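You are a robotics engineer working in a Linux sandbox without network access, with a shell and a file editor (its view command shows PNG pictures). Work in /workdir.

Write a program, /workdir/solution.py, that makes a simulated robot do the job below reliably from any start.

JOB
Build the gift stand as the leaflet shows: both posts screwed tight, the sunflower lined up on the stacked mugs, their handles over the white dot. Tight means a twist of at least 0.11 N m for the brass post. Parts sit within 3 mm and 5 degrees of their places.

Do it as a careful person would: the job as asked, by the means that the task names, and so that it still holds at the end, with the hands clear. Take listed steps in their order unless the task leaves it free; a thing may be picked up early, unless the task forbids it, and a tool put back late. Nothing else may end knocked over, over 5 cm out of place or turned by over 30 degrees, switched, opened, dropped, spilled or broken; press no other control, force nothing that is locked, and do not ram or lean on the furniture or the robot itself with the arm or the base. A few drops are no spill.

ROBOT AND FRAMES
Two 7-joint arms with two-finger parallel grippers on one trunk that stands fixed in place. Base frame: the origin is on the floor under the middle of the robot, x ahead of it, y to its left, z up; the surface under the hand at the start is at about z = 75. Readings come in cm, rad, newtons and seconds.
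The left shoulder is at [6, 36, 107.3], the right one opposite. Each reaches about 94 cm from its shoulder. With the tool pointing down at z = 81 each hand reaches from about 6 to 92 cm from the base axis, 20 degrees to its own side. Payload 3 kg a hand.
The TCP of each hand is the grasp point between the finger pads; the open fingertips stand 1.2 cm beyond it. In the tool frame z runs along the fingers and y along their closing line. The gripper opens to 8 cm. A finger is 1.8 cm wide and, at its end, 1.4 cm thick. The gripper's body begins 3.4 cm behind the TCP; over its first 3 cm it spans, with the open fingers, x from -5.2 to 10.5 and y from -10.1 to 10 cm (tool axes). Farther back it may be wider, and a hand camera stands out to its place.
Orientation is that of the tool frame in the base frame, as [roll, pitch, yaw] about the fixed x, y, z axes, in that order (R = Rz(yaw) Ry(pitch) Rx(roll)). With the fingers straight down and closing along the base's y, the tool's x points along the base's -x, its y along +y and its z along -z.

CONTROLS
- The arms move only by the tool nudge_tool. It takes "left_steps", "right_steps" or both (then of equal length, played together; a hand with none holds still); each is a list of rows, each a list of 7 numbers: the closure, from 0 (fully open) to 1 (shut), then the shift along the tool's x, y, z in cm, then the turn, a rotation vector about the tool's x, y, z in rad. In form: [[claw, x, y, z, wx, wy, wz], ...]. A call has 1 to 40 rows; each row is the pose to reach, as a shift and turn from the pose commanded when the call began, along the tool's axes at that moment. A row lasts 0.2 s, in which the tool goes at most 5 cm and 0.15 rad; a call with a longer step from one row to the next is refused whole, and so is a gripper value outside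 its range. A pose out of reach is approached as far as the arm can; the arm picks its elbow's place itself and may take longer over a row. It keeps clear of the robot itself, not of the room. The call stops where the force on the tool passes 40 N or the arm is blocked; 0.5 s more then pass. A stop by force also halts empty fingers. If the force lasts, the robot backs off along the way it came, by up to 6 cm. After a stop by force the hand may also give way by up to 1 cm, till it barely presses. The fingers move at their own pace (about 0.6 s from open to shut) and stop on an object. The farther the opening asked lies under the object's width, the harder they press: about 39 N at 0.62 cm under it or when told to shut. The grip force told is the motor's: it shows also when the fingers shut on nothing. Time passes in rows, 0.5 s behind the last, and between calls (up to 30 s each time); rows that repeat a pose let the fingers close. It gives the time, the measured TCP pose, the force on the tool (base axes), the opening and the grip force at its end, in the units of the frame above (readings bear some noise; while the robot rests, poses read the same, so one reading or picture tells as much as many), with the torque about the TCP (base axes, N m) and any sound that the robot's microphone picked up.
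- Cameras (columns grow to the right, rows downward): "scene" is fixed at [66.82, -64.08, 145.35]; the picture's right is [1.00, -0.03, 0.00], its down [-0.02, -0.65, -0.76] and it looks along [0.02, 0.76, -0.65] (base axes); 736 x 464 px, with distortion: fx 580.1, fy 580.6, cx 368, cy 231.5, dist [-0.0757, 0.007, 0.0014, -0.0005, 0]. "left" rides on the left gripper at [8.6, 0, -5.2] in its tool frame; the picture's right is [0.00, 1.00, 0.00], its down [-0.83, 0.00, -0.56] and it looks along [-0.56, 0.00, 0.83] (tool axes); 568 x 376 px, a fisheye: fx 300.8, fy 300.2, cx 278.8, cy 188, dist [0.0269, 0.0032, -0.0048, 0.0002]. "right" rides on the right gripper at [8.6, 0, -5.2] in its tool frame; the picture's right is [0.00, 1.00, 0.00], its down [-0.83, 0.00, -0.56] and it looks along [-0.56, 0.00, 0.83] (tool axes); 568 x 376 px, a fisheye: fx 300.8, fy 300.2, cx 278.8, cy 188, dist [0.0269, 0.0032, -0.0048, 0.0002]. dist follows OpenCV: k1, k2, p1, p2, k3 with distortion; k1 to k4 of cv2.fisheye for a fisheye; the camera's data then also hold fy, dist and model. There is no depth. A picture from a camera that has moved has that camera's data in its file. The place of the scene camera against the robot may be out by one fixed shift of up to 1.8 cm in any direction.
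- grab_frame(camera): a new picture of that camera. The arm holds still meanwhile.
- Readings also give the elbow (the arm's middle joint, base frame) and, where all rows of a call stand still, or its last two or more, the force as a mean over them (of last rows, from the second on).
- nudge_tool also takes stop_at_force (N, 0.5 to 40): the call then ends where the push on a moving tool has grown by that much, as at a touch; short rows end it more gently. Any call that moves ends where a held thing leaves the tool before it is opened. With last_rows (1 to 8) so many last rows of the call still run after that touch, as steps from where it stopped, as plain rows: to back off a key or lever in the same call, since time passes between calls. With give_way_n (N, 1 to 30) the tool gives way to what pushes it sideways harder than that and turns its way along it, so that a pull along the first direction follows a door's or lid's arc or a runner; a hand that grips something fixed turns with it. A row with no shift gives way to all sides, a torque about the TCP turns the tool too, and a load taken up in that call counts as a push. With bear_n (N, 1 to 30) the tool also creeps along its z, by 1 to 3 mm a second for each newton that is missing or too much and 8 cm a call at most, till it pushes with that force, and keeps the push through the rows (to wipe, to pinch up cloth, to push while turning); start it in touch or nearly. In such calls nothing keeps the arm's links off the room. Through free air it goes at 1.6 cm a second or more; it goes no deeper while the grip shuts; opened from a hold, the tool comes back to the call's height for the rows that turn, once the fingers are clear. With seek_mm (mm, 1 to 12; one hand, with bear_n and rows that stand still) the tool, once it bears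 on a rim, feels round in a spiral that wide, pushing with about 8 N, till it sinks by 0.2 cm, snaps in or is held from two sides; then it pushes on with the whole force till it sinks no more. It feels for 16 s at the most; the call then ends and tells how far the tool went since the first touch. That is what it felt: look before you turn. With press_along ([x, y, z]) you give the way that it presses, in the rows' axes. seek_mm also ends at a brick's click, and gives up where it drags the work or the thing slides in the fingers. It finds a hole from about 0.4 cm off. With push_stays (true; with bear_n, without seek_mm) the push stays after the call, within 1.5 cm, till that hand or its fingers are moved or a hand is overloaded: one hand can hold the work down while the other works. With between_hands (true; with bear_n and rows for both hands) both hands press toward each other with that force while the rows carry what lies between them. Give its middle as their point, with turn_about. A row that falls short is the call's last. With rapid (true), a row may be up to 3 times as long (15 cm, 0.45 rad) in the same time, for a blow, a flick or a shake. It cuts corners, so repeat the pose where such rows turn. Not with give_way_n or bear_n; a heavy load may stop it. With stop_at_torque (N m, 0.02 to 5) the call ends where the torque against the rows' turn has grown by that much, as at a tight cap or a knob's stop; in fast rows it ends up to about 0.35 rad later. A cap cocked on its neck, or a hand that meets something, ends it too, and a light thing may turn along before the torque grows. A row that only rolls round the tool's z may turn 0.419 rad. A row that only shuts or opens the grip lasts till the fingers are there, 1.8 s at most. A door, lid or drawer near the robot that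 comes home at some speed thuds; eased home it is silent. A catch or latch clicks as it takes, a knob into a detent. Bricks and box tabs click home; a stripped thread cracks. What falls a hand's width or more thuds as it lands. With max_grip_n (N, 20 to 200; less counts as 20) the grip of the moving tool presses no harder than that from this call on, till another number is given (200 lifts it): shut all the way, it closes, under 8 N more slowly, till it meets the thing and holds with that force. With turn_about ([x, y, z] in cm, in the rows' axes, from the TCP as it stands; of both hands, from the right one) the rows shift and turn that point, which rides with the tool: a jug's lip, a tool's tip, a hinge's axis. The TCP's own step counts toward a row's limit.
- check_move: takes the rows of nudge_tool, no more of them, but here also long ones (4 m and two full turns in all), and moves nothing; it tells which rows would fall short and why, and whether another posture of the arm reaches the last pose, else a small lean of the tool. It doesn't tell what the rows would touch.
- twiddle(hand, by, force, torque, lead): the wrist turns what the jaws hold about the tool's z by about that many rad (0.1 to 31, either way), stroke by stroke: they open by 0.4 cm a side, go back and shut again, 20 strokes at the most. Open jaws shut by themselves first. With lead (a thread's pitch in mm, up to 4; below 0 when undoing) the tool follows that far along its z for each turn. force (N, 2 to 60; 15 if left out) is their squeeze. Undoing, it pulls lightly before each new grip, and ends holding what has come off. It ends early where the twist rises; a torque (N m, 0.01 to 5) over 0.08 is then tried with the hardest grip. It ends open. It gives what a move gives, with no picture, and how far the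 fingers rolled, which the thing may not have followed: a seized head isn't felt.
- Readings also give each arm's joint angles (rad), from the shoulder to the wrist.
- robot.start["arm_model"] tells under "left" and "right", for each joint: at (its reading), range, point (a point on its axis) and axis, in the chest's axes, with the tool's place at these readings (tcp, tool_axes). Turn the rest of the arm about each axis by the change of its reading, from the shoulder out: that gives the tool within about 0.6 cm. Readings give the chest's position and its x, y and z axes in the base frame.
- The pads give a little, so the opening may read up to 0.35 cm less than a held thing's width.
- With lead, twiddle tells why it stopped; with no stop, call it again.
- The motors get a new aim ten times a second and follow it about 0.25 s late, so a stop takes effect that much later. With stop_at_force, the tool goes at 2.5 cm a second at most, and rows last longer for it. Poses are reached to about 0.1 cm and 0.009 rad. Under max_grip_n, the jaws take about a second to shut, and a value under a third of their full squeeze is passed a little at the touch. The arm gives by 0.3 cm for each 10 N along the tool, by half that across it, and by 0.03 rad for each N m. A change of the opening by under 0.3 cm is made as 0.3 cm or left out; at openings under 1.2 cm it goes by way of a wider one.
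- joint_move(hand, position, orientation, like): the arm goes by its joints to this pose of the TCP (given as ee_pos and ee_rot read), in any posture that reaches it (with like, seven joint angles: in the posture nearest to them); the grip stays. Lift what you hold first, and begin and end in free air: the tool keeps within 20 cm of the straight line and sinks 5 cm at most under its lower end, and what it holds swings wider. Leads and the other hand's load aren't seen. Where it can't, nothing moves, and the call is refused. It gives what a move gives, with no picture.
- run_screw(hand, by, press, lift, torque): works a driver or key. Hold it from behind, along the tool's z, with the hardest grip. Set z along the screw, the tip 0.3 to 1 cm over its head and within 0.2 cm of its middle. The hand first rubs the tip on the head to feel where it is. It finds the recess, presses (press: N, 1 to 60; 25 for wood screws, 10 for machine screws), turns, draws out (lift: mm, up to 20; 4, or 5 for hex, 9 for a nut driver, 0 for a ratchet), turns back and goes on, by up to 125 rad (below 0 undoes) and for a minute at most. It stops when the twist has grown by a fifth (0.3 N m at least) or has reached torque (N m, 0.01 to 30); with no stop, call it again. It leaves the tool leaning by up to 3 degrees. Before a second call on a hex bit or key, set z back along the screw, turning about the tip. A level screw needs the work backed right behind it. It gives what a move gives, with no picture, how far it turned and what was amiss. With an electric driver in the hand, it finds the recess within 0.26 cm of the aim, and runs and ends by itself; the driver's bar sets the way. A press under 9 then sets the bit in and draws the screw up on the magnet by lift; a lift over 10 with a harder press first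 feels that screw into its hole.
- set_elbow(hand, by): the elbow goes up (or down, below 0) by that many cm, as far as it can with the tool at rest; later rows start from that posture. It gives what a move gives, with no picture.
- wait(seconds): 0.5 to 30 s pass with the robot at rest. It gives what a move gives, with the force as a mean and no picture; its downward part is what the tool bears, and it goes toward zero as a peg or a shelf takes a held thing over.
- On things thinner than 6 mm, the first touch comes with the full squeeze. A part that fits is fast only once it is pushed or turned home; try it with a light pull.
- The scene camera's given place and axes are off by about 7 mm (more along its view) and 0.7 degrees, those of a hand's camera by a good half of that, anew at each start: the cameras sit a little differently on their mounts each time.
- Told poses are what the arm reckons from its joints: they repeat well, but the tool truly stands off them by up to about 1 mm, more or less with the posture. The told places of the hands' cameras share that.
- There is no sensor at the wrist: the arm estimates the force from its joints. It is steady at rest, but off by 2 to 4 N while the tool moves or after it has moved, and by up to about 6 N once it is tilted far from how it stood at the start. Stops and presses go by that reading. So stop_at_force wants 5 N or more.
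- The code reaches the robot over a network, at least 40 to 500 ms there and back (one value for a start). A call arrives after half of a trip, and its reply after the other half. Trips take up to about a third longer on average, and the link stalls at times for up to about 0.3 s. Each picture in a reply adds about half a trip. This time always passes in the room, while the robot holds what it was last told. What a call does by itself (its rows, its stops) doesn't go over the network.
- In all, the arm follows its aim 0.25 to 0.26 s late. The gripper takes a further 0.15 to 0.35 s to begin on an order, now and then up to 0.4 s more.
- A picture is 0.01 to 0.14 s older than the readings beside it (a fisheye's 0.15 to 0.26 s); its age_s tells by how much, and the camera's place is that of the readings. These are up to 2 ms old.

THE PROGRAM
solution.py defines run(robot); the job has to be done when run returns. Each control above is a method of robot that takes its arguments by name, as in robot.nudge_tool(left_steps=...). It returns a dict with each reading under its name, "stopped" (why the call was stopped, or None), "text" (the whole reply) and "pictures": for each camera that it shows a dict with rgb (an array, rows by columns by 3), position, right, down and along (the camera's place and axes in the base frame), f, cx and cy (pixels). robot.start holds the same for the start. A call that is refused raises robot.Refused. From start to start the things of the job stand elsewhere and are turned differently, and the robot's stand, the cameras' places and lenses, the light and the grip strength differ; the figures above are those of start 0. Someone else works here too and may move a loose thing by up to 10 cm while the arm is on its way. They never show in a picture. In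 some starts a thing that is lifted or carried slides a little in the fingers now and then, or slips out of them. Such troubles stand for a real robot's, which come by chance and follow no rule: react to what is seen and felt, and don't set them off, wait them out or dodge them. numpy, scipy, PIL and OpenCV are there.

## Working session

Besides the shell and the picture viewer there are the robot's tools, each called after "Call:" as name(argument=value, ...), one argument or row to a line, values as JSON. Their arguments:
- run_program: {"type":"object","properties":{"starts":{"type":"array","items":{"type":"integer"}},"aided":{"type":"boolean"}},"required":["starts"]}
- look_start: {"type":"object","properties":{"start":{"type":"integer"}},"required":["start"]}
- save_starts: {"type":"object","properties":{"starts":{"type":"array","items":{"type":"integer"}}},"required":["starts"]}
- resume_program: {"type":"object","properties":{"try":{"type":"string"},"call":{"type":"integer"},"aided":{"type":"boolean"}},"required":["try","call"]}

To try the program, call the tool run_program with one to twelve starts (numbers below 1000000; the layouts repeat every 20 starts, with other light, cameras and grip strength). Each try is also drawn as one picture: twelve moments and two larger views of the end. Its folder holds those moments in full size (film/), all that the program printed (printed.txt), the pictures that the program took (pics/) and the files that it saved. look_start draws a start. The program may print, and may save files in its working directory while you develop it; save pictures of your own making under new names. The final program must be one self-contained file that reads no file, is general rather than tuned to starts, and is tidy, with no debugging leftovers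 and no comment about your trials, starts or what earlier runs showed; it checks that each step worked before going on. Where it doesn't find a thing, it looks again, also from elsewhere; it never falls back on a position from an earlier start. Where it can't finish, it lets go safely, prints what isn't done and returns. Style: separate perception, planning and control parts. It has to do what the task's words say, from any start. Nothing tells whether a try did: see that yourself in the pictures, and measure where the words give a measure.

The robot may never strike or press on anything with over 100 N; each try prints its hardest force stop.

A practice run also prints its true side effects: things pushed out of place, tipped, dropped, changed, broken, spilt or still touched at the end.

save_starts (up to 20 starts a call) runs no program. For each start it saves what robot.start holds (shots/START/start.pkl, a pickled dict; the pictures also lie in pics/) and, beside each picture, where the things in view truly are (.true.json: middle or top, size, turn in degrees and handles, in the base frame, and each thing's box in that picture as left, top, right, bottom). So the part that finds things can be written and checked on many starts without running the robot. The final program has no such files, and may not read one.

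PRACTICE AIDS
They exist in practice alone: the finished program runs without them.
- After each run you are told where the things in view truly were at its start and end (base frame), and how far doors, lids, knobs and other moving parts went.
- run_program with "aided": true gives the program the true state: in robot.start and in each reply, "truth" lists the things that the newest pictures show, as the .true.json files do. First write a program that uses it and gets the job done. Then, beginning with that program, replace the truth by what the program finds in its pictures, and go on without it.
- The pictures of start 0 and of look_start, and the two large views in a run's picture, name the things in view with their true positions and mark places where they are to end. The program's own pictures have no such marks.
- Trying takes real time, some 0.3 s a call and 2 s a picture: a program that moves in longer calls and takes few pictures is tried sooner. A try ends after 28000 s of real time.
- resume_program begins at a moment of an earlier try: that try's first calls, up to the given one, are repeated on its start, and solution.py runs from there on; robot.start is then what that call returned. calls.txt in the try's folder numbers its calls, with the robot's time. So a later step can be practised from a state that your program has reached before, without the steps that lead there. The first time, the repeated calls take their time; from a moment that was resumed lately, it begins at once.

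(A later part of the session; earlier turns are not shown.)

View /workdir/v/a.png

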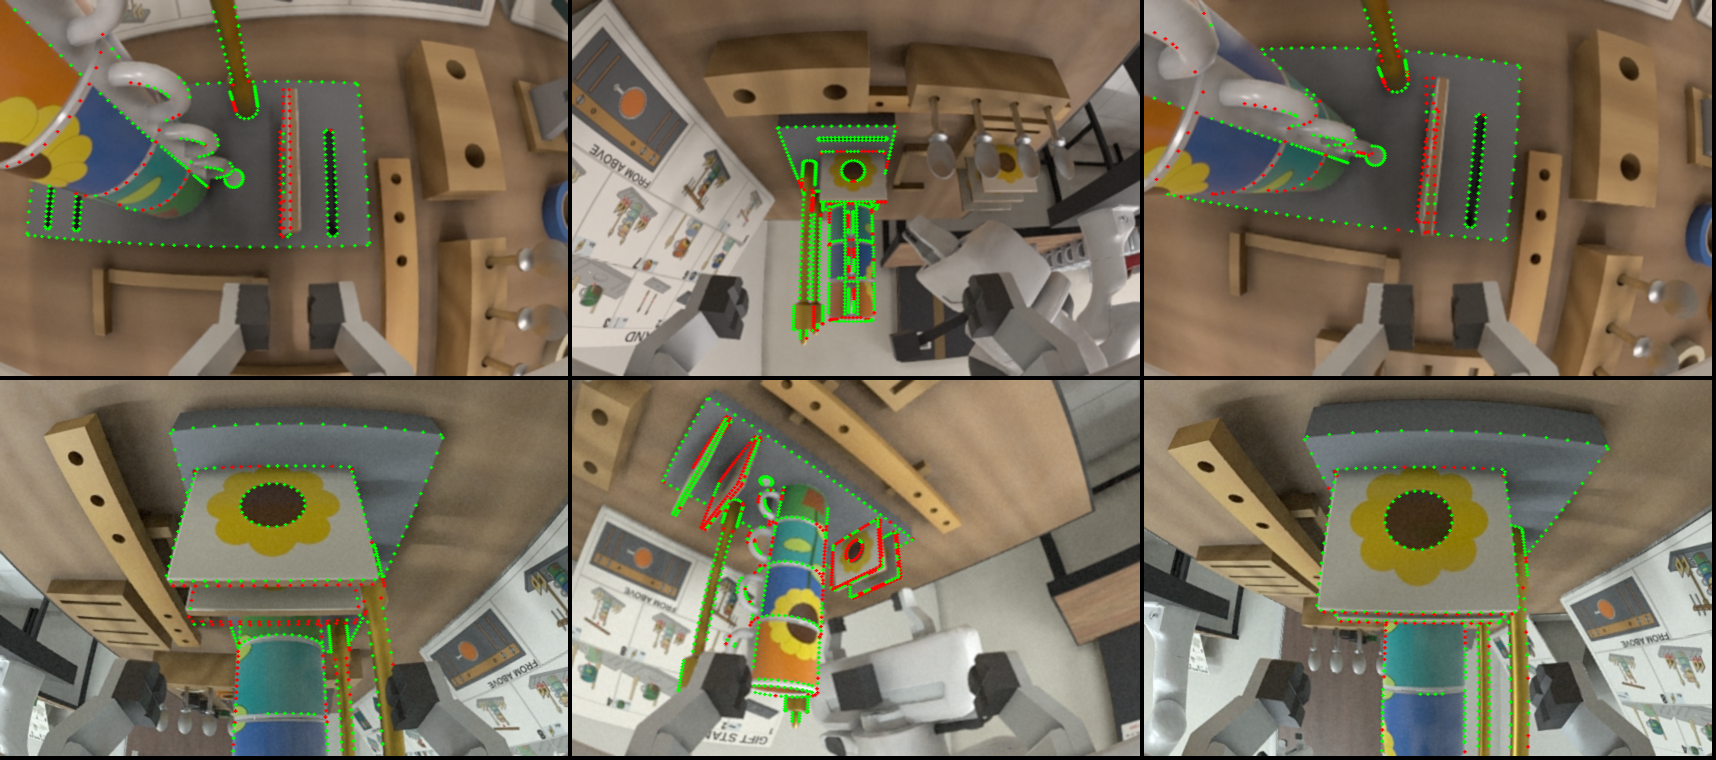

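```bash
cd /workdir && ls && wc -l src/*.py && nproc && cat src/a_geometry.py src/b_shapes.py
```

```text
dev
pics
py
runs
shots
solution.py
src
start0
v
  107 src/a_geometry.py
  212 src/b_shapes.py
   91 src/c_kit.py
   27 src/c_robot.py
  266 src/d_vision.py
  234 src/e_scene.py
  141 src/f_arm.py
  396 src/g_plan.py
  197 src/h_control.py
  375 src/i_job.py
 2046 total
2
"""Builds the gift stand: posts, stacked mugs, coasters, bar and spoons, in the leaflet's order.

Lengths are in cm and angles in rad. A pose is a 4 x 4 matrix in the robot's base frame.
"""
import contextlib
import itertools
from dataclasses import dataclass, field, replace
from functools import lru_cache

import cv2
import numpy as np
from scipy.spatial.transform import Rotation

# ======================================================================================
# Geometry
# ======================================================================================

X, Y, Z = np.eye(3)
DEG = np.pi / 180
TOOL_DOWN = np.diag([-1.0, 1.0, -1.0])


def unit(v):
    v = np.asarray(v, float)
    return v / np.maximum(np.linalg.norm(v, axis=-1, keepdims=True), 1e-12)


def dot(a, b):
    return np.sum(a * b, axis=-1)


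def wrap(angle, period=2 * np.pi):
    return (angle + period / 2) % period - period / 2


def rot(rotvec):
    return cv2.Rodrigues(np.asarray(rotvec, float))[0]


def rotvec_of(matrix):
    return Rotation.from_matrix(matrix[:3, :3]).as_rotvec()


def pose(position=(0, 0, 0), rotation=None):
    out = np.eye(4)
    out[:3, 3] = position
    if rotation is not None:
        out[:3, :3] = rotation
    return out


def upright(position, yaw=0.0):
    return pose(position, rot(Z * yaw))


def inverse(frame):
    return pose(-frame[:3, :3].T @ frame[:3, 3], frame[:3, :3].T)


def apply(frame, points):
    return np.asarray(points, float) @ frame[:3, :3].T + frame[:3, 3]


def shifted(frame, shift):
    return pose(frame[:3, 3] + shift, frame[:3, :3])


def turned(frame, rotvec, centre):
    turn = rot(rotvec)
    return pose(centre + turn @ (frame[:3, 3] - centre), turn @ frame[:3, :3])


def yaw_of(frame):
    return np.arctan2(frame[1, 0] - frame[0, 1], frame[0, 0] + frame[1, 1])


def tilt_of(frame):
    return np.arccos(np.clip(frame[2, 2], -1, 1))


def gap(a, b):
    """Distance and angle between two poses."""
    return np.linalg.norm(a[:3, 3] - b[:3, 3]), np.linalg.norm(rotvec_of(inverse(a) @ b))


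def between(start, end, share):
    step = inverse(start) @ end
    return start @ pose(share * step[:3, 3], rot(share * rotvec_of(step)))


def swing(start, end):
    """The shortest rotation, as a rotation vector, that takes one direction to another."""
    axis = np.cross(start, end)
    return unit(axis) * np.arctan2(np.linalg.norm(axis), np.dot(start, end))


def best_first(scored):
    return sorted(scored, key=lambda entry: -entry[0])


def heading(azimuth):
    return np.array([np.cos(azimuth), np.sin(azimuth), 0.0])


def tool_axes(azimuth, pitch, camera_up=True):
    """Fingers closing level and pitched from straight down toward the azimuth."""
    return rot(Z * azimuth) @ rot(-Y * pitch) @ TOOL_DOWN @ rot(Z * np.pi * camera_up)


# ======================================================================================
# Shapes: solids for clearance and sight lines, outlines for finding things in pictures
# ======================================================================================

@dataclass
class Solid:
    """A box between two corners, or the cylinder along z that fits into that box."""
    low: tuple
    high: tuple
    round: bool = False

    def __post_init__(self):
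        self.centre = (np.array(self.high) + self.low) / 2
        self.half = np.abs(np.array(self.high) - self.low) / 2

    def corners(self):
        angles = np.arange(16) * np.pi / 8
        around = np.c_[np.cos(angles), np.sin(angles)] if self.round else itertools.product((-1, 1), repeat=2)
        return self.centre + self.half * [(*xy, z) for xy in around for z in (-1, 1)]

    def surface(self, spacing=0.6):
        """Points on the top and the sides."""
        ticks = [np.linspace(-h, h, int(2 * h / spacing) + 2) for h in self.half]
        points = np.stack(np.meshgrid(*ticks, indexing="ij"), -1).reshape(-1, 3)
        extent = np.abs(points[:, :2] / self.half[:2]).max(1)
        if self.round:
            points[:, :2] = unit(points[:, :2]) * (extent * self.half[0])[:, None]
        return points[(extent > 0.999) | (points[:, 2] > 0.999 * self.half[2])] + self.centre

    def hides(self, eye, points, slack):
        """Whether the solid lies on the sight line to each point, more than slack before it."""
        start, rays = eye - self.centre, points - eye
        rays = np.where(np.abs(rays) < 1e-9, 1e-9, rays)
        ends = np.sort([(-self.half - start) / rays, (self.half - start) / rays], axis=0)
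        enter, leave = ends[0].max(1), ends[1].min(1)
        if self.round:
            square = (rays[:, :2] ** 2).sum(1)
            middle = -rays[:, :2] @ start[:2] / square
            chord = middle ** 2 - (start[:2] @ start[:2] - self.half[0] ** 2) / square
            reach = np.sign(chord) * np.sqrt(np.abs(chord))
            enter, leave = np.maximum(enter, middle - reach), np.minimum(leave, middle + reach)
        length = np.linalg.norm(rays, axis=1)
        return (enter < leave) & (enter * length > 1.5) & (enter * length < length - slack)


def block(size_x, size_y, bottom, top, at=(0, 0)):
    return Solid((at[0] - size_x / 2, at[1] - size_y / 2, bottom),
                 (at[0] + size_x / 2, at[1] + size_y / 2, top))


def rod(diameter, bottom, top, at=(0, 0)):
    box = block(diameter, diameter, bottom, top, at)
    return Solid(box.low, box.high, round=True)


# An outline is a table with a row for each point of a contour. The contour runs along the tangent,
# at the radius from the centre, on the side that outward names (on the other one if flip is -1).
# The colour grows by about contrast from outside to inside; zero stands for any change.
# A row with a face shows only from the side to which that face points.
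OUTLINE = np.dtype([("centre", float, 3), ("tangent", float, 3), ("outward", float, 3),
                    ("contrast", float, 3), ("face", float, 3), ("radius", float), ("flip", float)])
ANY, LIGHTER, MORE_BLUE = np.zeros(3), unit([1, 1, 1]), np.array([0.0, 0.0, 1.0])


def contour(centre, tangent, outward, contrast=ANY, face=0, radius=0.0):
    rows = np.zeros(len(centre), OUTLINE)
    for name, value in zip(OUTLINE.names, (centre, unit(tangent), outward, contrast, face, radius, 1)):
        rows[name] = value
    return rows


def along(start, end, spacing):
    start, end = np.array(start, float), np.array(end, float)
    length = np.linalg.norm(end - start)
    steps = np.linspace(0.15, length - 0.15, max(2, round(length / spacing)))
    return start + steps[:, None] * unit(end - start)


def line(start, end, outward, spacing=0.4, **look):
    return contour(along(start, end, spacing), np.subtract(end, start), outward, **look)


def sides_of(a, b):
    return (a, b), (-a, b), (b, a), (-b, a)


def rectangle(centre, a, b, spacing=0.4, **look):
    """The edges of the rectangle that reaches by the vectors a and b from its centre."""
    return np.concatenate([line(centre + out - run, centre + out + run, unit(out), spacing, **look)
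                           for out, run in sides_of(a, b)])


def box_edges(box, spacing=0.8, **look):
    """The edges of a box's top, and those of its bottom where they show."""
    top, bottom = box.centre + box.half * Z, box.centre - box.half * Z
    a, b = box.half * X, box.half * Y
    return np.concatenate([rectangle(top, a, b, spacing, **look), *(
        line(bottom + out - run, bottom + out + run, unit(out) - Z, 2 * spacing, face=unit(out))
        for out, run in sides_of(a, b))])


def oval(centre, a, b, count, span=np.pi, **look):
    """An ellipse with the half axes a and b, or its arc within span of a."""
    angles = ((np.arange(count) + 0.5) / count * 2 - 1)[:, None] * span
    spokes = np.cos(angles) * a + np.sin(angles) * b
    return contour(centre + spokes, np.cos(angles) * b - np.sin(angles) * a, unit(spokes), **look)


def circle(centre, diameter, count, **look):
    return oval(centre, X * diameter / 2, Y * diameter / 2, count, **look)


def tube(rows):
    """The two sides of a round rod that runs along a contour."""
    rows = np.repeat(rows, 2)
    rows["flip"][::2], rows["outward"] = -1, 0
    return rows


def moved(rows, frame):
    rows = rows.copy()
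    rows["centre"] = apply(frame, rows["centre"])
    for name in ("tangent", "outward", "face"):
        rows[name] = rows[name] @ frame[:3, :3].T
    return rows


def flanks(diameter, bottom, top, spacing=0.4, **look):
    return tube(line(bottom * Z, top * Z, 0, spacing, radius=diameter / 2, **look))


class Shape:
    def __init__(self, solids, *outlines):
        self.solids = solids
        self.outline = np.concatenate(outlines or [np.zeros(0, OUTLINE)])
        self.surface = np.concatenate([solid.surface() for solid in solids])
        self.corners = np.concatenate([solid.corners() for solid in solids])
        self.centre, self.half = (self.corners.min(0) + self.corners.max(0)) / 2, np.ptp(self.corners, axis=0) / 2
        self.table = [np.float32([getattr(solid, name) for solid in solids]).T[..., None]
                      for name in ("centre", "half", "round")]
        self.radius = np.linalg.norm(self.surface - self.centre, axis=1).max()

    def distance(self, points):
        """How far each point lies outside the solids."""
        centres, halves, rounds = self.table
        x, y, z = np.abs(points.T.astype(np.float32)[:, None] - centres)
        x, y, z = np.where(rounds, np.hypot(x, y), x) - halves[0], np.where(rounds, -99, y) - halves[1], z - halves[2]
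        outside = np.sqrt(np.maximum(x, 0) ** 2 + np.maximum(y, 0) ** 2 + np.maximum(z, 0) ** 2)
        return (outside + np.minimum(np.maximum(np.maximum(x, y), z), 0)).min(0)


@dataclass(eq=False)
class Thing:
    """A named shape in a pose. With a carrier, such as a hand or a rack, it rides along with that."""
    name: str
    shape: Shape
    local: np.ndarray
    carrier: object = None

    @property
    def frame(self):
        return self.carrier.frame @ self.local if self.carrier else self.local

    @frame.setter
    def frame(self, frame):
        self.local = inverse(self.carrier.frame) @ frame if self.carrier else frame

    def ride(self, carrier):
        frame, self.carrier = self.frame, carrier
        self.frame = frame

    def bearers(self):
        """The thing itself, its carrier, that one's carrier, and so on."""
        return [self, *(self.carrier.bearers() if isinstance(self.carrier, Thing) else ())]

    @property
    def position(self):
        return self.frame[:3, 3]

    @property
    def centre(self):
        return apply(self.frame, self.shape.centre)

    def at(self, frame):
        return Thing(self.name, self.shape, frame)

    def surface(self):
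        return apply(self.frame, self.shape.surface)

    def hides(self, eye, points, slack=0.25):
        back = inverse(self.frame)
        eye, points = apply(back, eye), apply(back, points)
        if np.all(np.linalg.norm(np.cross(unit(points - eye), self.shape.centre - eye), axis=1) > self.shape.radius):
            return np.zeros(len(points), bool)
        return np.any([solid.hides(eye, points, slack) for solid in self.shape.solids], axis=0)


def surface_of(things):
    return np.concatenate([thing.surface() for thing in things] or [np.zeros((0, 3))])


def separation(thing, points, most=2.0):
    """How far a thing is from the nearest of some points, up to most; below 0 if one lies inside it."""
    corners = apply(thing.frame, thing.shape.corners)
    for axis in (2, 0, 1):
        values = points[:, axis]
        points = points[(values > corners[:, axis].min() - most) & (values < corners[:, axis].max() + most)]
    if not len(points):
        return most
    return min(most, float(thing.shape.distance(apply(inverse(thing.frame), points)).min()))
```

```bash
cd /workdir && cat src/c_kit.py src/c_robot.py
```

```text
# ======================================================================================
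# The kit: the shapes of its parts, each standing on z = 0 of its own frame
# ======================================================================================

STUDS = [(3.6, 5.0), (3.6, -5.0)]
RECESS = (-1.4, 0.0)
SLOTS = [(-1.6, y) for y in (7.6, -7.6, 10.6, -10.6)]
BASE_HEIGHT, RECESS_DEPTH, SLOT_DEPTH, MUG_PITCH = 2.0, 0.5, 1.2, 4.5
BASE = Shape(
    [block(11.6, 26, -BASE_HEIGHT, 0), *(rod(0.55, 0, 1.2, stud) for stud in STUDS)],
    rectangle((0, 0, 0), 5.8 * X, 13 * Y, 0.8),
    circle((-1.4, -4.3, 0.04), 1.2, 24, contrast=LIGHTER),
    *(rectangle((*slot, 0), 3.56 * X, 0.3 * Y, contrast=-LIGHTER) for slot in SLOTS))

POST = Shape(
    [rod(1.55, 0, 3), rod(0.92, 3, 16.3), rod(2.1, 16.3, 19.1), rod(0.66, 19.1, 20.6)],
    flanks(1.55, 0, 2.9, 0.2, contrast=-MORE_BLUE),
    flanks(0.92, 3.3, 15.9, 0.6, contrast=-MORE_BLUE),
    flanks(2.1, 16.5, 19.1, 0.25, contrast=-MORE_BLUE),
    flanks(0.66, 19.1, 20.2, 0.25, contrast=-MORE_BLUE),
    circle((0, 0, 0), 1.55, 16, contrast=-MORE_BLUE),
    circle((0, 0, 19.1), 2.1, 20))

HANDLE = Shape(
    [rod(5.5, 0, 5), block(1.8, 0.6, 1.1, 4.5, (3.6, 0))],
    tube(oval((2.75, 0, 2.83), 1.52 * X, 1.4 * Z, 14, 1.25, radius=0.3)))
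MUG = Shape(
    HANDLE.solids,
    tube(circle((0, 0, 5), 5.09, 36, radius=0.22, contrast=LIGHTER)),
    HANDLE.outline,
    flanks(5.5, 0.6, 4.5),
    *(line((2.66, y, 0.6), (2.66, y, 4.5), unit([-0.2, y, 0]), face=unit([2.66, y, 0])) for y in (0.72, -0.72)))

COASTER = Shape(
    [block(7, 0.5, 0, 7)],
    *(oval(3.5 * Z + 0.25 * face, 1.25 * X, 1.25 * Z, 24, contrast=-LIGHTER, face=face) for face in (Y, -Y)),
    *(line(3.5 * Z + out - run + depth * face, 3.5 * Z + out + run + depth * face, outward, **look)
      for face in (Y, -Y) for out, run in sides_of(3.5 * X, 3.5 * Z) for depth, outward, look in (
          (0.15, face, dict(contrast=-MORE_BLUE, face=unit(out))), (0.25, unit(out), dict(face=-unit(out))))))

SPOON = Shape(
    [rod(0.57, 0, 7.2), rod(1.3, 7.2, 7.5), block(1.7, 0.3, 7.5, 9.6), block(1.1, 0.2, 9.6, 10.4)],
    contour([0.28 * Z] * 6, [heading(n * np.pi / 6) for n in range(6)], -Z, radius=0.28),
    flanks(0.57, 0.3, 7.1),
    *(circle(height * Z, 1.3, 16) for height in (7.2, 7.52)),
    oval((0, 0, 8.9), 1.5 * Z, 0.86 * X, 24, 2.6, radius=0.1))

PIN_HOLES, SPOON_HOLES = (5.0, -5.0), (8.0, -8.0, 10.7, -10.7)
BAR = Shape(
    [block(2.4, 24.4, 0, 1.2)],
    box_edges(block(2.4, 24.4, 0, 1.2), contrast=LIGHTER),
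    *(circle((0, y, 1.2), 0.75, 12, contrast=-LIGHTER) for y in PIN_HOLES + SPOON_HOLES))


def boxes(*solids):
    return Shape(solids, *(box_edges(solid) for solid in solids))


BAR_REST = boxes(block(5, 1, 0, 1.2, (0, 6)), block(5, 1, 0, 1.2, (0, -6)), block(1, 11, 0, 0.4, (2, 0)))
POST_RACK = boxes(block(11.6, 5, 0, 4))
SPOON_RACK = boxes(block(13, 3, 0, 4.5))
COASTER_RACK = boxes(block(9, 13.2, 0, 1.6))
LEAFLET = Shape([block(0.4, 42, 0, 29.7, (0.2, 0))], rectangle(14.85 * Z, 21 * Y, 14.85 * Z, 1.5, contrast=LIGHTER))
LEAFLET_LEAN = 25 * DEG

# Each rack with the name and the shape of what it holds, and the places of those parts in it.
RACKS = {
    "post rack": (POST_RACK, "post", POST, [(x, 0, 0.4) for x in (-3.4, 3.4)]),
    "spoon rack": (SPOON_RACK, "spoon", SPOON, [(x, 0, 0.4) for x in (-4.95, -1.65, 1.65, 4.95)]),
    "coaster rack": (COASTER_RACK, "coaster", COASTER, [(0, y, 0.4) for y in (-4.95, -1.65, 1.65, 4.95)])}
MUG_HUES = {"green mug": 122, "teal mug": 178, "blue mug": 217, "orange mug": 23}


@dataclass(eq=False)
class Step:
    """Parts that are alike, and their places in the frame of what carries them."""
    names: list
    places: list
    carrier: str = "base"


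STEPS = [
    Step(["post 1", "post 2"], [pose((*stud, 0)) for stud in STUDS]),
    *(Step([name], [upright((*RECESS, level * MUG_PITCH - RECESS_DEPTH), -np.pi / 2)])
      for level, name in enumerate(MUG_HUES)),
    Step([f"coaster {n}" for n in (1, 2, 3, 4)], [pose((*slot, -SLOT_DEPTH)) for slot in SLOTS]),
    Step(["bar"], [pose((3.6, 0, 19.05))]),
    Step([f"spoon {n}" for n in (1, 2, 3, 4)], [pose((0, y, -6.0)) for y in SPOON_HOLES], "bar")]
PARTS = [name for step in STEPS for name in step.names]


# ======================================================================================
# The robot's shape
# ======================================================================================

FULL_OPENING, FINGER_TIP = 8.0, 1.2
CAMERA = pose((8.64, 0, -5.22), rot(-Y * 34.2 * DEG) @ rot(Z * np.pi / 2))
FINGER = [(1.45, -0.5, FINGER_TIP), (1.75, -1.1, -0.5), (2.1, -1.8, -1.1), (2.5, -3.5, -1.8)]
HAND_BODY = [Solid((-1.7, -10.2, -5), (1.7, 10.2, -3.4)), Solid((-2.5, -10.2, -7.5), (2.5, 10.2, -5)),
             Solid((-3.1, -10.3, -12.6), (3.1, 10.3, -7.5)), Solid((-5.3, -1.7, -9.4), (-2, 1.7, -4.7)),
             Solid((7.4, -1.3, -8.4), (11, 1.3, -5)), Solid((3, -0.6, -10), (8, 0.6, -7)), rod(9, -25, -12.6)]

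# The edges of the open fingers' pads, as the hand's own camera sees them.
PADS = Shape(
    [block(0.1, 0.1, -20, -19)],
    *(edge for side in (4.9, -4.9) for edge in (
        line((0.875, side, -0.5), (0.875, side, 0.91), side * Y, 0.17, contrast=-LIGHTER),
        line((0.875, side, -0.5), (-0.875, side, -0.5), side * Y, 0.2, contrast=-LIGHTER),
        line((0.875, 0.84 * side, 0.91), (0.875, side, 0.91), X + Z, 0.15),
        line((-1.04, 0.84 * side, -0.5), (-1.04, side, -0.5), -X - Z, 0.2))))


@lru_cache
def hand_shape(opening):
    return Shape([Solid((-0.9, side * opening / 2, back), (0.9, side * (opening / 2 + thickness), front))
                  for side in (1, -1) for thickness, back, front in FINGER] + HAND_BODY)
```

```bash
cd /workdir && cat src/d_vision.py
```

```text
# ======================================================================================
# Perception: cameras, and fitting outlines to the edges in their pictures
# ======================================================================================

@dataclass(eq=False)
class Offset:
    """A small correction to a camera's told pose, in the camera's own axes."""
    frame: np.ndarray = field(default_factory=pose)


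class View:
    """A picture, with the camera that took it and the things that may hide others in it.

    A hand's camera is placed by the pose of its tool, which is steadier than the place told with the picture.
    """

    def __init__(self, picture, tool, mount, arms, things):
        self.picture, self.tool = picture, tool
        self.lens = [picture[key] for key in ("model", "f", "fy", "cx", "cy", "dist")]
        axes = Rotation.from_matrix(np.transpose([picture["right"], picture["down"], picture["along"]]))
        self.told = pose(picture["position"], axes.as_matrix()) if tool is None else tool @ CAMERA
        self.mount, self.offset, self.arms, self.things, self.grains = mount, Offset(), arms, things, {}
        self.image = cv2.GaussianBlur(np.asarray(picture["rgb"], np.float32) / 255, (0, 0), 0.6)

    @property
    def frame(self):
        return self.told @ self.mount.frame @ self.offset.frame

    @property
    def eye(self):
        return self.frame[:3, 3]

    def project(self, points):
        model, fx, fy, cx, cy, k = self.lens
        x, y, z = np.moveaxis(apply(inverse(self.frame), points), -1, 0)
        if model == "fisheye":
            radius = np.hypot(x, y) + 1e-9
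            angle = np.minimum(np.arctan2(radius, z), 1.5)
            scale = angle * np.polyval([*k[3::-1], 1], angle ** 2) / radius
            u, v = x * scale, y * scale
        else:
            x, y = (np.clip(side / np.maximum(z, 1e-3), -1.5, 1.5) for side in (x, y))
            square = x * x + y * y
            scale = np.polyval([k[4], k[1], k[0], 1], square)
            u = x * scale + 2 * k[2] * x * y + k[3] * (square + 2 * x * x)
            v = y * scale + 2 * k[3] * x * y + k[2] * (square + 2 * y * y)
        return np.stack([fx * u + cx, fy * v + cy], -1)

    def inside(self, pixels, margin=3):
        size = np.array(self.image.shape[1::-1])
        return np.all((pixels > margin) & (pixels < size - 1 - margin), axis=-1)

    def sees(self, points, name=None):
        seen = self.inside(self.project(points))
        for thing in (*self.arms, *self.things.values()):
            if thing.name != name and seen.any():
                seen &= ~thing.hides(self.eye, points)
        return seen

    def sample(self, pixels, image=None):
        return cv2.remap(self.image if image is None else image, pixels.astype(np.float32), None,
                         cv2.INTER_LINEAR, borderMode=cv2.BORDER_REPLICATE)


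@dataclass
class Trace:
    """The visible contour points of a thing in a view. The normals are a pixel long, or longer at close range."""
    points: np.ndarray
    pixels: np.ndarray
    normals: np.ndarray
    contrast: np.ndarray
    rows: np.ndarray


def trace(view, thing):
    rows = moved(thing.shape.outline, thing.frame)
    sight, tangents = unit(rows["centre"] - view.eye), rows["tangent"]
    across = np.cross(tangents, sight)
    facing = np.sum(unit(across) * rows["outward"], 1)
    sides = unit(across) * (np.where(facing < 0, -1, 1) * rows["flip"])[:, None]
    points = rows["centre"] + sides * rows["radius"][:, None]
    seen = (np.linalg.norm(across, axis=1) > 0.08) & view.sees(points + 0.08 * sides, thing.name)
    seen &= ~thing.hides(view.eye, points + 0.05 * sides)
    seen &= (np.abs(facing) > 0.15) | ~rows["outward"].any(1)
    seen &= (np.sum(rows["face"] * sight, 1) < -0.15) | ~rows["face"].any(1)
    points, tangents, sides = points[seen], tangents[seen], sides[seen]
    pixels = view.project(points)
    normals = unit(view.project(points + 0.01 * tangents) - pixels) @ [[0, 1], [-1, 0]]
    normals *= np.sign(np.sum(normals * (view.project(points + 0.01 * sides) - pixels), 1))[:, None]
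    normals *= np.maximum(1, SHAPE_ERROR * view.lens[1] / np.linalg.norm(points - view.eye, axis=1))[:, None]
    return Trace(points, pixels, normals, rows["contrast"][seen], np.flatnonzero(seen))


def strength(change, contrast):
    """How well a change of colour per pixel, from outside to inside, suits the contrast."""
    return np.where(contrast.any(-1), np.sum(change * contrast, -1), np.linalg.norm(change, axis=-1))


def nearest_edges(view, traced, reach):
    """For each contour point: how many normals outward its edge lies, and how clear that is (0 to 1)."""
    steps = np.arange(-reach - 1.0, reach + 1.01, 0.5)
    colours = view.sample(traced.pixels[:, None] + steps[:, None] * traced.normals[:, None])
    slope = strength(colours[:, :-2] - colours[:, 2:], traced.contrast[:, None])
    before, here, after = slope[:, :-2], slope[:, 1:-1], slope[:, 2:]
    peaks = (here >= before) & (here > after) & (here > FAINTEST_EDGE)
    best = np.argmax(peaks * here * np.exp(-(steps[2:-2] / reach) ** 2), axis=1)
    before, here, after, found = (a[np.arange(len(best)), best] for a in (before, here, after, peaks))
    shift = 0.25 * (after - before) / np.maximum(2 * here - before - after, 1e-6)
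    return (steps[2:-2][best] + shift) * found, found * np.minimum(here / CLEAR_EDGE, 1)


FAINTEST_EDGE, CLEAR_EDGE = 0.012, 0.04
EDGE_NOISE, SHAPE_ERROR = 1.0, 0.055


def twist(values):
    return pose(values[:3], rot(values[3:]))


def leverage(pull, points, frame):
    """How the points' image distances change as they move with a frame, in that frame's axes."""
    turn = frame[:3, :3]
    return np.hstack([pull @ turn, np.cross(points - frame[:3, 3], pull) @ turn])


def fit(pairs, freedoms, reaches=(4, 3, 2, 2, 2)):
    """Moves things and camera offsets until the outlines of the (view, thing) pairs meet their edges.

    freedoms gives, for each thing or offset that may move, the twists by which it is uncertain.
    """
    starts = {item: item.frame.copy() for item in freedoms}
    slots = {item: slice(6 * i, 6 * i + 6) for i, item in enumerate(freedoms)}
    values = np.zeros(6 * len(freedoms))
    for reach in reaches:
        normal, drift = np.eye(len(values)), -values
        for view, thing in pairs:
            traced = trace(view, thing)
            if not len(traced.points):
                continue
            misses, clarity = nearest_edges(view, traced, reach)
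            shifts = view.project(traced.points[:, None] + 0.01 * np.eye(3)) - traced.pixels[:, None]
            pull = dot(shifts, traced.normals[:, None]) / (0.01 * dot(traced.normals, traced.normals))[:, None]
            rows = np.zeros((len(pull), len(values)))
            for item in (*thing.bearers(), view.mount, view.offset):
                if item in slots:
                    sign, frame = (1, item.frame) if isinstance(item, Thing) else (-1, view.frame)
                    rows[:, slots[item]] = sign * leverage(pull, traced.points, frame) @ freedoms[item]
            weights = clarity / (1 + (misses / (0.15 * reach ** 1.7)) ** 2) / EDGE_NOISE ** 2
            normal += rows.T @ (rows * weights[:, None])
            drift += rows.T @ (weights * misses)
        values += np.linalg.solve(normal, drift)
        for item, start in starts.items():
            item.frame = start @ twist(freedoms[item] @ values[slots[item]])


def freedom(shifts, turns, about=None):
    """Uncertainties along and about the axes of a pose, which is given in the item's own frame."""
    about = pose() if about is None else about
    axes = about[:3, :3]
    return np.block([[axes * shifts, np.cross(about[:3, 3], axes.T).T * turns], [0 * axes, axes * turns]])


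def on_level(frame, shift=0.5, turn=0.1, tilt=0.0):
    """The freedom of a thing that rests on a level surface."""
    return freedom((shift, shift, 0.01), (tilt, tilt, turn), pose(rotation=frame[:3, :3].T))


def hits(views, thing, reach=2):
    """For each visible point of a thing's outline: how surely it lies on an edge."""
    found = [np.zeros(0)]
    for view in views:
        traced = trace(view, thing)
        if len(traced.points):
            misses, clarity = nearest_edges(view, traced, reach)
            found.append(clarity * (np.abs(misses) < 0.45 * reach))
    return np.concatenate(found)


def support(views, thing):
    """The share of a thing's visible outline that lies on an edge."""
    found = hits(views, thing)
    return found.sum() / max(len(found), 20)


def evidence(views, thing):
    """How many more of a thing's visible outline points lie on an edge than would by chance."""
    return np.sum(hits(views, thing) - 0.4)


def refitted(views, thing, loose, reaches=(6, 4, 3, 2, 2, 2)):
    fit([(view, thing) for view in views], {thing: loose}, reaches)
    return thing


def contest(views, part, rivals):
    """Gives a part the first rival's pose, unless the views clearly favour another's; tells its support then."""
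    scores = [evidence(views, rival) for rival in rivals]
    scores[0] += 4 + 0.1 * abs(scores[0])
    part.frame = rivals[np.argmax(scores)].frame
    return support(views, part)


def grain(view, blur):
    """The picture without the lens's distortion: which way its edges run (as doubled angles), and its extent."""
    if blur not in view.grains:
        across, down = np.meshgrid(*(np.arange(-half, half + 1) / view.lens[1] for half in FLAT_HALF))
        pixels = view.project(apply(view.frame, np.stack([across, down, np.ones_like(down)], -1)))
        flat = view.sample(pixels)
        gx, gy = (cv2.Sobel(flat, -1, *order) / 8 for order in ((1, 0), (0, 1)))
        doubled = np.stack([np.sum(gy * gy - gx * gx, -1), np.sum(-2 * gx * gy, -1)], -1)
        doubled /= np.linalg.norm(doubled, axis=-1, keepdims=True) + (CLEAR_EDGE / 2) ** 2
        inside = view.inside(pixels)[..., None].astype(np.float32)
        doubled = np.tanh(cv2.GaussianBlur(doubled * inside, (0, 0), blur) * (1 + 0.3 * blur))
        view.grains[blur] = np.dstack([doubled, inside])
    return view.grains[blur]


FLAT_HALF = (470, 300)


def agreement(views, shape, frames, shifts, step):
    """For each frame moved by each shift: how well the pictures' edges run along the shape's outline."""
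    outline = shape.outline[::(len(shape.outline) // (40 if len(shifts) > 500 else 100)) | 1]
    scores, witnesses = np.zeros((2, len(frames), len(shifts)))
    for view in views:
        focal, back = np.float32(view.lens[1]), inverse(view.frame)
        range_ = np.linalg.norm(frames[0][:3, 3] + shifts.mean(0) - view.eye)
        edges = grain(view, max(1, round(0.6 * step * float(focal) / range_)))
        moves = (shifts @ back[:3, :3].T).T.astype(np.float32)[:, :, None]
        for score, witness, frame in zip(scores, witnesses, frames):
            rows = moved(outline, back @ frame)
            centre, tangent, face = (rows[name].T.astype(np.float32) for name in ("centre", "tangent", "face"))
            x, y, z = moves + centre[:, None]
            dx, dy = tangent[0] * z - x * tangent[2], tangent[1] * z - y * tangent[2]
            length = np.sqrt(dx * dx + dy * dy) + 1e-6
            dx, dy, scale = dx / length, dy / length, focal / np.maximum(z, 0.1)
            side = (rows["radius"] * rows["flip"]).astype(np.float32)
            found = cv2.remap(edges, (x - side * dy) * scale + FLAT_HALF[0], (y + side * dx) * scale + FLAT_HALF[1],
                              cv2.INTER_LINEAR)
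            shown = x * face[0] + y * face[1] + z * face[2] <= 0
            score += np.mean(shown * (found[..., 0] * (dx * dx - dy * dy) + found[..., 1] * 2 * dx * dy), 1)
            witness += found[..., 2].mean(1)
    return scores / np.sqrt(witnesses + 0.5)


def lattice(reach, step, a=X, b=Y):
    """Shifts along two directions, as far as the reach (one number, or one for each direction)."""
    u, v = np.meshgrid(*(np.arange(-(far // step), far // step + 1) * step for far in np.broadcast_to(reach, 2)))
    return u.reshape(-1, 1) * a + v.reshape(-1, 1) * b


def spins(frame, span, step, axis=Z, centre=None):
    centre = frame[:3, 3] if centre is None else centre
    return [turned(frame, axis * angle, centre) for angle in np.arange(-(span // step), span // step + 1) * step]


def guesses(views, shape, frames, shifts, step):
    """Yields poses that lie apart, as (agreement, pose), the best agreeing first."""
    scores = agreement(views, shape, frames, shifts, step)
    best = scores.max(0)
    while best.max() > -np.inf:
        index = np.argmax(best)
        yield best[index], shifted(frames[np.argmax(scores[:, index])], shifts[index])
        best[np.linalg.norm(shifts - shifts[index], axis=1) < 1.6 * step] = -np.inf
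```

```bash
cd /workdir && cat src/e_scene.py
```

```text
# ======================================================================================
# Perception: finding the kit
# ======================================================================================

TABLE_GUESS = np.array([76.0, 0.0, 75.0])
TABLE_REACH = (24, 42)
MOUNT_FREEDOM = freedom((0.4, 0.4, 0.8), 0.01)
SCENE_FREEDOM = freedom(1.0, 0.012)
POSE_FREEDOM = freedom(0.06, 0.001)


def sweep(views, shape, frame, reach, span, step):
    """Guesses for a thing that rests within a reach and a turn of a pose."""
    frames = spins(frame, span, min(0.25, (step + step ** 2) / shape.radius))
    return guesses(views, shape, frames, lattice(reach, step), step)


def settled(views, thing, tilt=0.0):
    return refitted(views, thing, on_level(thing.frame, tilt=tilt), (4, 3, 2, 2, 2))


def settle(views, thing, tilt=0.0):
    return support(views, settled(views, thing, tilt))


def candidates(views, thing, reach, span=np.pi, count=6):
    """Where the pictures may show a thing around its resting pose, as (support, thing), the best first."""
    others = surface_of(other for other in views[0].things.values() if other.name != thing.name)

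    def free(frame, reach, span, step):
        return (guess for guess in sweep(views, thing.shape, frame, reach, span, step)
                if separation(thing.at(guess[1]), others, 0) > -0.75)

    pool = list(itertools.islice(free(thing.frame, reach, span, 0.8), 10 * count))
    for nearby, keep in ((1.3, 3 * count), (3.5, count)):
        finer = [next(free(frame, nearby, min(span, 1.5 / thing.shape.radius), 0.25), (-1, frame))
                 for _, frame in pool]
        pool = []
        for guess in best_first(finer):
            if len(pool) < keep and all(gap(guess[1], frame)[0] > 1 for _, frame in pool):
                pool.append(guess)
    found = [thing.at(frame) for _, frame in pool]
    return best_first([(settle(views, other), other) for other in found])


def hue_of(views, mug):
    """The hue of a mug's inner wall, in degrees."""
    wall = apply(mug.frame, circle((0, 0, 4.0), 4.6, 24)["centre"])
    colours = []
    for view in views:
        seen = view.sees(wall, mug.name) & (np.sum((apply(mug.frame, 4 * Z) - wall) * (view.eye - wall), 1) > 0)
        colours += list(view.sample(view.project(wall)[None])[0][seen])
    return cv2.cvtColor(np.float32([[np.median(colours or [ANY], axis=0)]]), cv2.COLOR_RGB2HSV)[0, 0, 0]


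def find_handle(views, mug):
    """Turns a mug about its axis if its handle shows better elsewhere; one that should show and doesn't counts less."""
    def merit(frame):
        return np.sum(hits(views, Thing(mug.name, HANDLE, frame), 3) - 0.55) + 2 * (gap(frame, mug.frame)[1] < 0.01)

    mug.frame = max(spins(mug.frame, np.pi, 0.05, mug.frame[:3, 2]), key=merit)


def find_base(views):
    return candidates(views, Thing("base", BASE, upright(TABLE_GUESS + BASE_HEIGHT * Z)), TABLE_REACH)[0][1]


def calibrate(views, base):
    """Fits the hand cameras' mounts and the base to the base's and the finger pads' edges; tells whether they fit."""
    mounts = {view.mount: MOUNT_FREEDOM for view in views}
    pads = [(View(view.picture, view.tool, view.mount, [], {}), Thing("pads", PADS, view.tool)) for view in views]
    base.frame = next(sweep(views, BASE, base.frame, 4, 0.1, 0.6))[1]
    pairs = [(view, base) for view in views]
    fit(pairs, {**mounts, base: on_level(base.frame)}, (14, 14, 12, 10, 8, 6, 5, 4, 3))
    loose = {**mounts, base: freedom(1, (0.001, 0.001, 0.05)), **{view.offset: POSE_FREEDOM for view in views}}
    fit(pairs, loose, (3, 2, 2))
    for view in views:
        view.offset.frame = pose()
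    fit(pairs + pads, loose, (8, 6, 5, 4, 3, 2, 2, 2))
    if support(views, base) > 0.6:
        return True
    for item in (*mounts, *(view.offset for view in views)):
        item.frame = pose()
    return False


def assembly(carrier, things):
    """One shape for things that keep their places about a carrier."""
    back = inverse(carrier.frame)
    return Shape(carrier.shape.solids, *(moved(thing.shape.outline, back @ thing.frame) for thing in things))


def calibrate_fixed(view):
    """Fits the fixed camera's mount to the things that the hands' cameras have found."""
    base, things = view.things["base"], view.things.values()
    seen = next(sweep([view], assembly(base, things), base.frame, 6, 0.02, 0.3))[1][:3, 3]
    shift, sight = base.position - seen, unit(seen - view.eye)
    view.mount.frame = pose((shift - sight * np.dot(shift, sight)) @ view.told[:3, :3])
    fit([(view, thing) for thing in things], {view.mount: SCENE_FREEDOM}, (6, 5, 4, 4, 3, 3, 2, 2))


def find_rack(views, things, name, middle):
    """Adds a rack, and those of its missing parts that show in it."""
    shape, kind, part_shape, places = RACKS[name]
    if name not in things:
        filled = Shape(shape.solids, shape.outline, *(moved(part_shape.outline[::3], pose(at)) for at in places))
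        score, rack = candidates(views, Thing(name, filled, middle), TABLE_REACH, np.pi / 2)[0]
        if score < 0.4:
            return
        things[name] = Thing(name, shape, rack.frame)
    missing = [part for part in (f"{kind} {n + 1}" for n in range(len(places))) if part not in things]
    frames = [things[name].frame @ pose(at) for at in places]
    frames = [frame for frame in frames
              if all(gap(frame, other.frame)[0] > 1 for other in things.values() if other.shape is part_shape)]
    if missing:
        parts = [Thing(f"place {n}", part_shape, frame) for n, frame in enumerate(frames)]
        things.update({part.name: part for part in parts})
        scores = [settle(views, part, 0.03) for part in parts]
        for part in parts:
            del things[part.name]
        shown = [part for score, part in zip(scores, parts) if score > max(0.3, sorted(scores)[-len(missing)] - 1e-6)]
        for part, found in zip(missing, shown):
            things[part] = Thing(part, part_shape, found.frame)
            things[part].ride(things[name])


def mugs_near(views, mug, reach):
    """The mugs that show around a resting pose, as (support, mug) named by their hues, the best first."""
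    found = []
    for score, other in candidates(views, mug, reach, 0):
        if score > 0.3:
            find_handle(views, other)
        score, hue = settle(views, other), hue_of(views, other)
        other.name = min(MUG_HUES, key=lambda name: abs(wrap(hue - MUG_HUES[name], 360)))
        found.append((score, other))
    return best_first(found)


def bars_near(views, frame, table, reach):
    """Where the bar may lie around a pose, on the table or on its rest, as (support, bar), the best first."""
    frames = [shifted(frame, (table + height - frame[2, 3]) * Z) for height in (0, 1.2)]
    return best_first([found for at in frames for found in candidates(views, Thing("bar", BAR, at), reach, np.pi / 2)])


def find_kit(views, things):
    """Adds what the views show of the kit and is not yet among the things; the base must be there."""
    base = things["base"]
    table = base.position[2] - BASE_HEIGHT
    middle = upright([*TABLE_GUESS[:2], table])
    for name in RACKS:
        find_rack(views, things, name, middle)
    if not all(name in things for name in MUG_HUES):
        for score, mug in mugs_near(views, Thing("mug", MUG, middle), TABLE_REACH):
            if score > 0.5:
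                things.setdefault(mug.name, mug)
    if "bar" not in things:
        score, bar = bars_near(views, middle, table, TABLE_REACH)[0]
        if score > 0.7:
            things["bar"] = bar
    if "rest" not in things:
        score, rest = candidates(views, Thing("rest", BAR_REST, middle), TABLE_REACH)[0]
        if score > 0.8:
            things["rest"] = rest
        elif "bar" in things and things["bar"].position[2] > table + 0.6:
            things["rest"] = Thing("rest", Shape([block(6, 16, -1.2, 0)]), things["bar"].frame)
    if "leaflet" not in things:
        behind = pose(base.position + [18, 0, -BASE_HEIGHT], rot(Y * LEAFLET_LEAN))
        score, leaflet = candidates(views, Thing("leaflet", LEAFLET, behind), (10, 20), 0.35)[0]
        if score > 0.5:
            things["leaflet"] = leaflet


# ======================================================================================
# Perception: keeping track of what was found. Each function tells how well the views bear its result out.
# ======================================================================================

def track_carrier(views, carrier):
    """Refits the base, a rack or the bar with what it carries, and brings the other views in line with the first."""
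    if carrier.carrier:
        score = track_carrier(views, carrier.carrier)
        refitted(views, carrier, freedom(0.1, 0.005), (3, 2, 2))
        return score
    group = [thing for thing in views[0].things.values() if carrier in thing.bearers()]

    def refit(frame):
        carrier.frame = frame
        loose = {carrier: freedom((0.3, 0.3, 0.05), (0.0005, 0.0005, 0.02)),
                 **{view.offset: freedom(0.15, 0.001) for view in views[1:]}}
        fit([(view, thing) for view in views for thing in group], loose, (8, 6, 4, 3, 2, 2))
        carrier.frame = upright(carrier.position, yaw_of(carrier.frame))
        found = np.concatenate([hits(views, thing) for thing in group])
        return (found.sum() + 10) / (len(found) + 20), carrier.frame

    score, frame = refit(carrier.frame)
    if score < 0.4:
        elsewhere = itertools.islice(sweep(views, assembly(carrier, group), frame, 11, 0.6, 0.5), 3)
        other = best_first([refit(guess) for _, guess in elsewhere])[0]
        score, frame = other if other[0] > 0.6 else refit(frame)
    carrier.frame = frame
    return score


def track_resting(views, part):
    """Refits a part that rests on the table, near where it is thought to be."""
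    start = part.frame
    nearby = itertools.islice(sweep(views, part.shape, start, 1.5, 0.2 * (part.shape is not MUG), 0.15), 3)
    contest(views, part, [settled(views, part.at(frame)) for frame in (start, *(guess for _, guess in nearby))])
    if part.shape is MUG and gap(start, part.frame)[0] > 0.4:
        find_handle(views, part)
    return settle(views, part)


def track_held(views, part):
    """Refits a part in the fingers of the hand that took the first view, where it may have slid."""
    tool = views[0].tool

    def rival(frame, shift, turn):
        loose = freedom((shift, 0.08, shift), (0.015, turn, 0.015), inverse(frame) @ tool)
        return refitted(views, part.at(frame), loose)

    frames = spins(part.frame, 0.7, 0.25 / part.shape.radius, tool[:3, 1], tool[:3, 3])
    slid = guesses(views, part.shape, frames, lattice(2.5, 0.2, tool[:3, 0], tool[:3, 2]), 0.2)
    rivals = [rival(frame, 0.3, 0.05) for _, frame in itertools.islice(slid, 4)]
    return contest(views, part, [rival(part.frame, 0.08, 0.01), *rivals])


def track_seated(views, part, seat):
    """Refits a part that should have the pose of its seat, but may lean or still be where it was last seen."""
    askew = [turned(seat, sign * turn, seat[:3, 3]) for turn in (0.1 * X, 0.1 * Y, 0.2 * Z) for sign in (1, -1)]
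    loose = freedom(0.12, (0.02, 0.02, 0.1))
    rivals = [refitted(views, part.at(frame), loose) for frame in (seat, part.frame, *askew)]
    return contest(views, part, [part.at(seat), *rivals])
```

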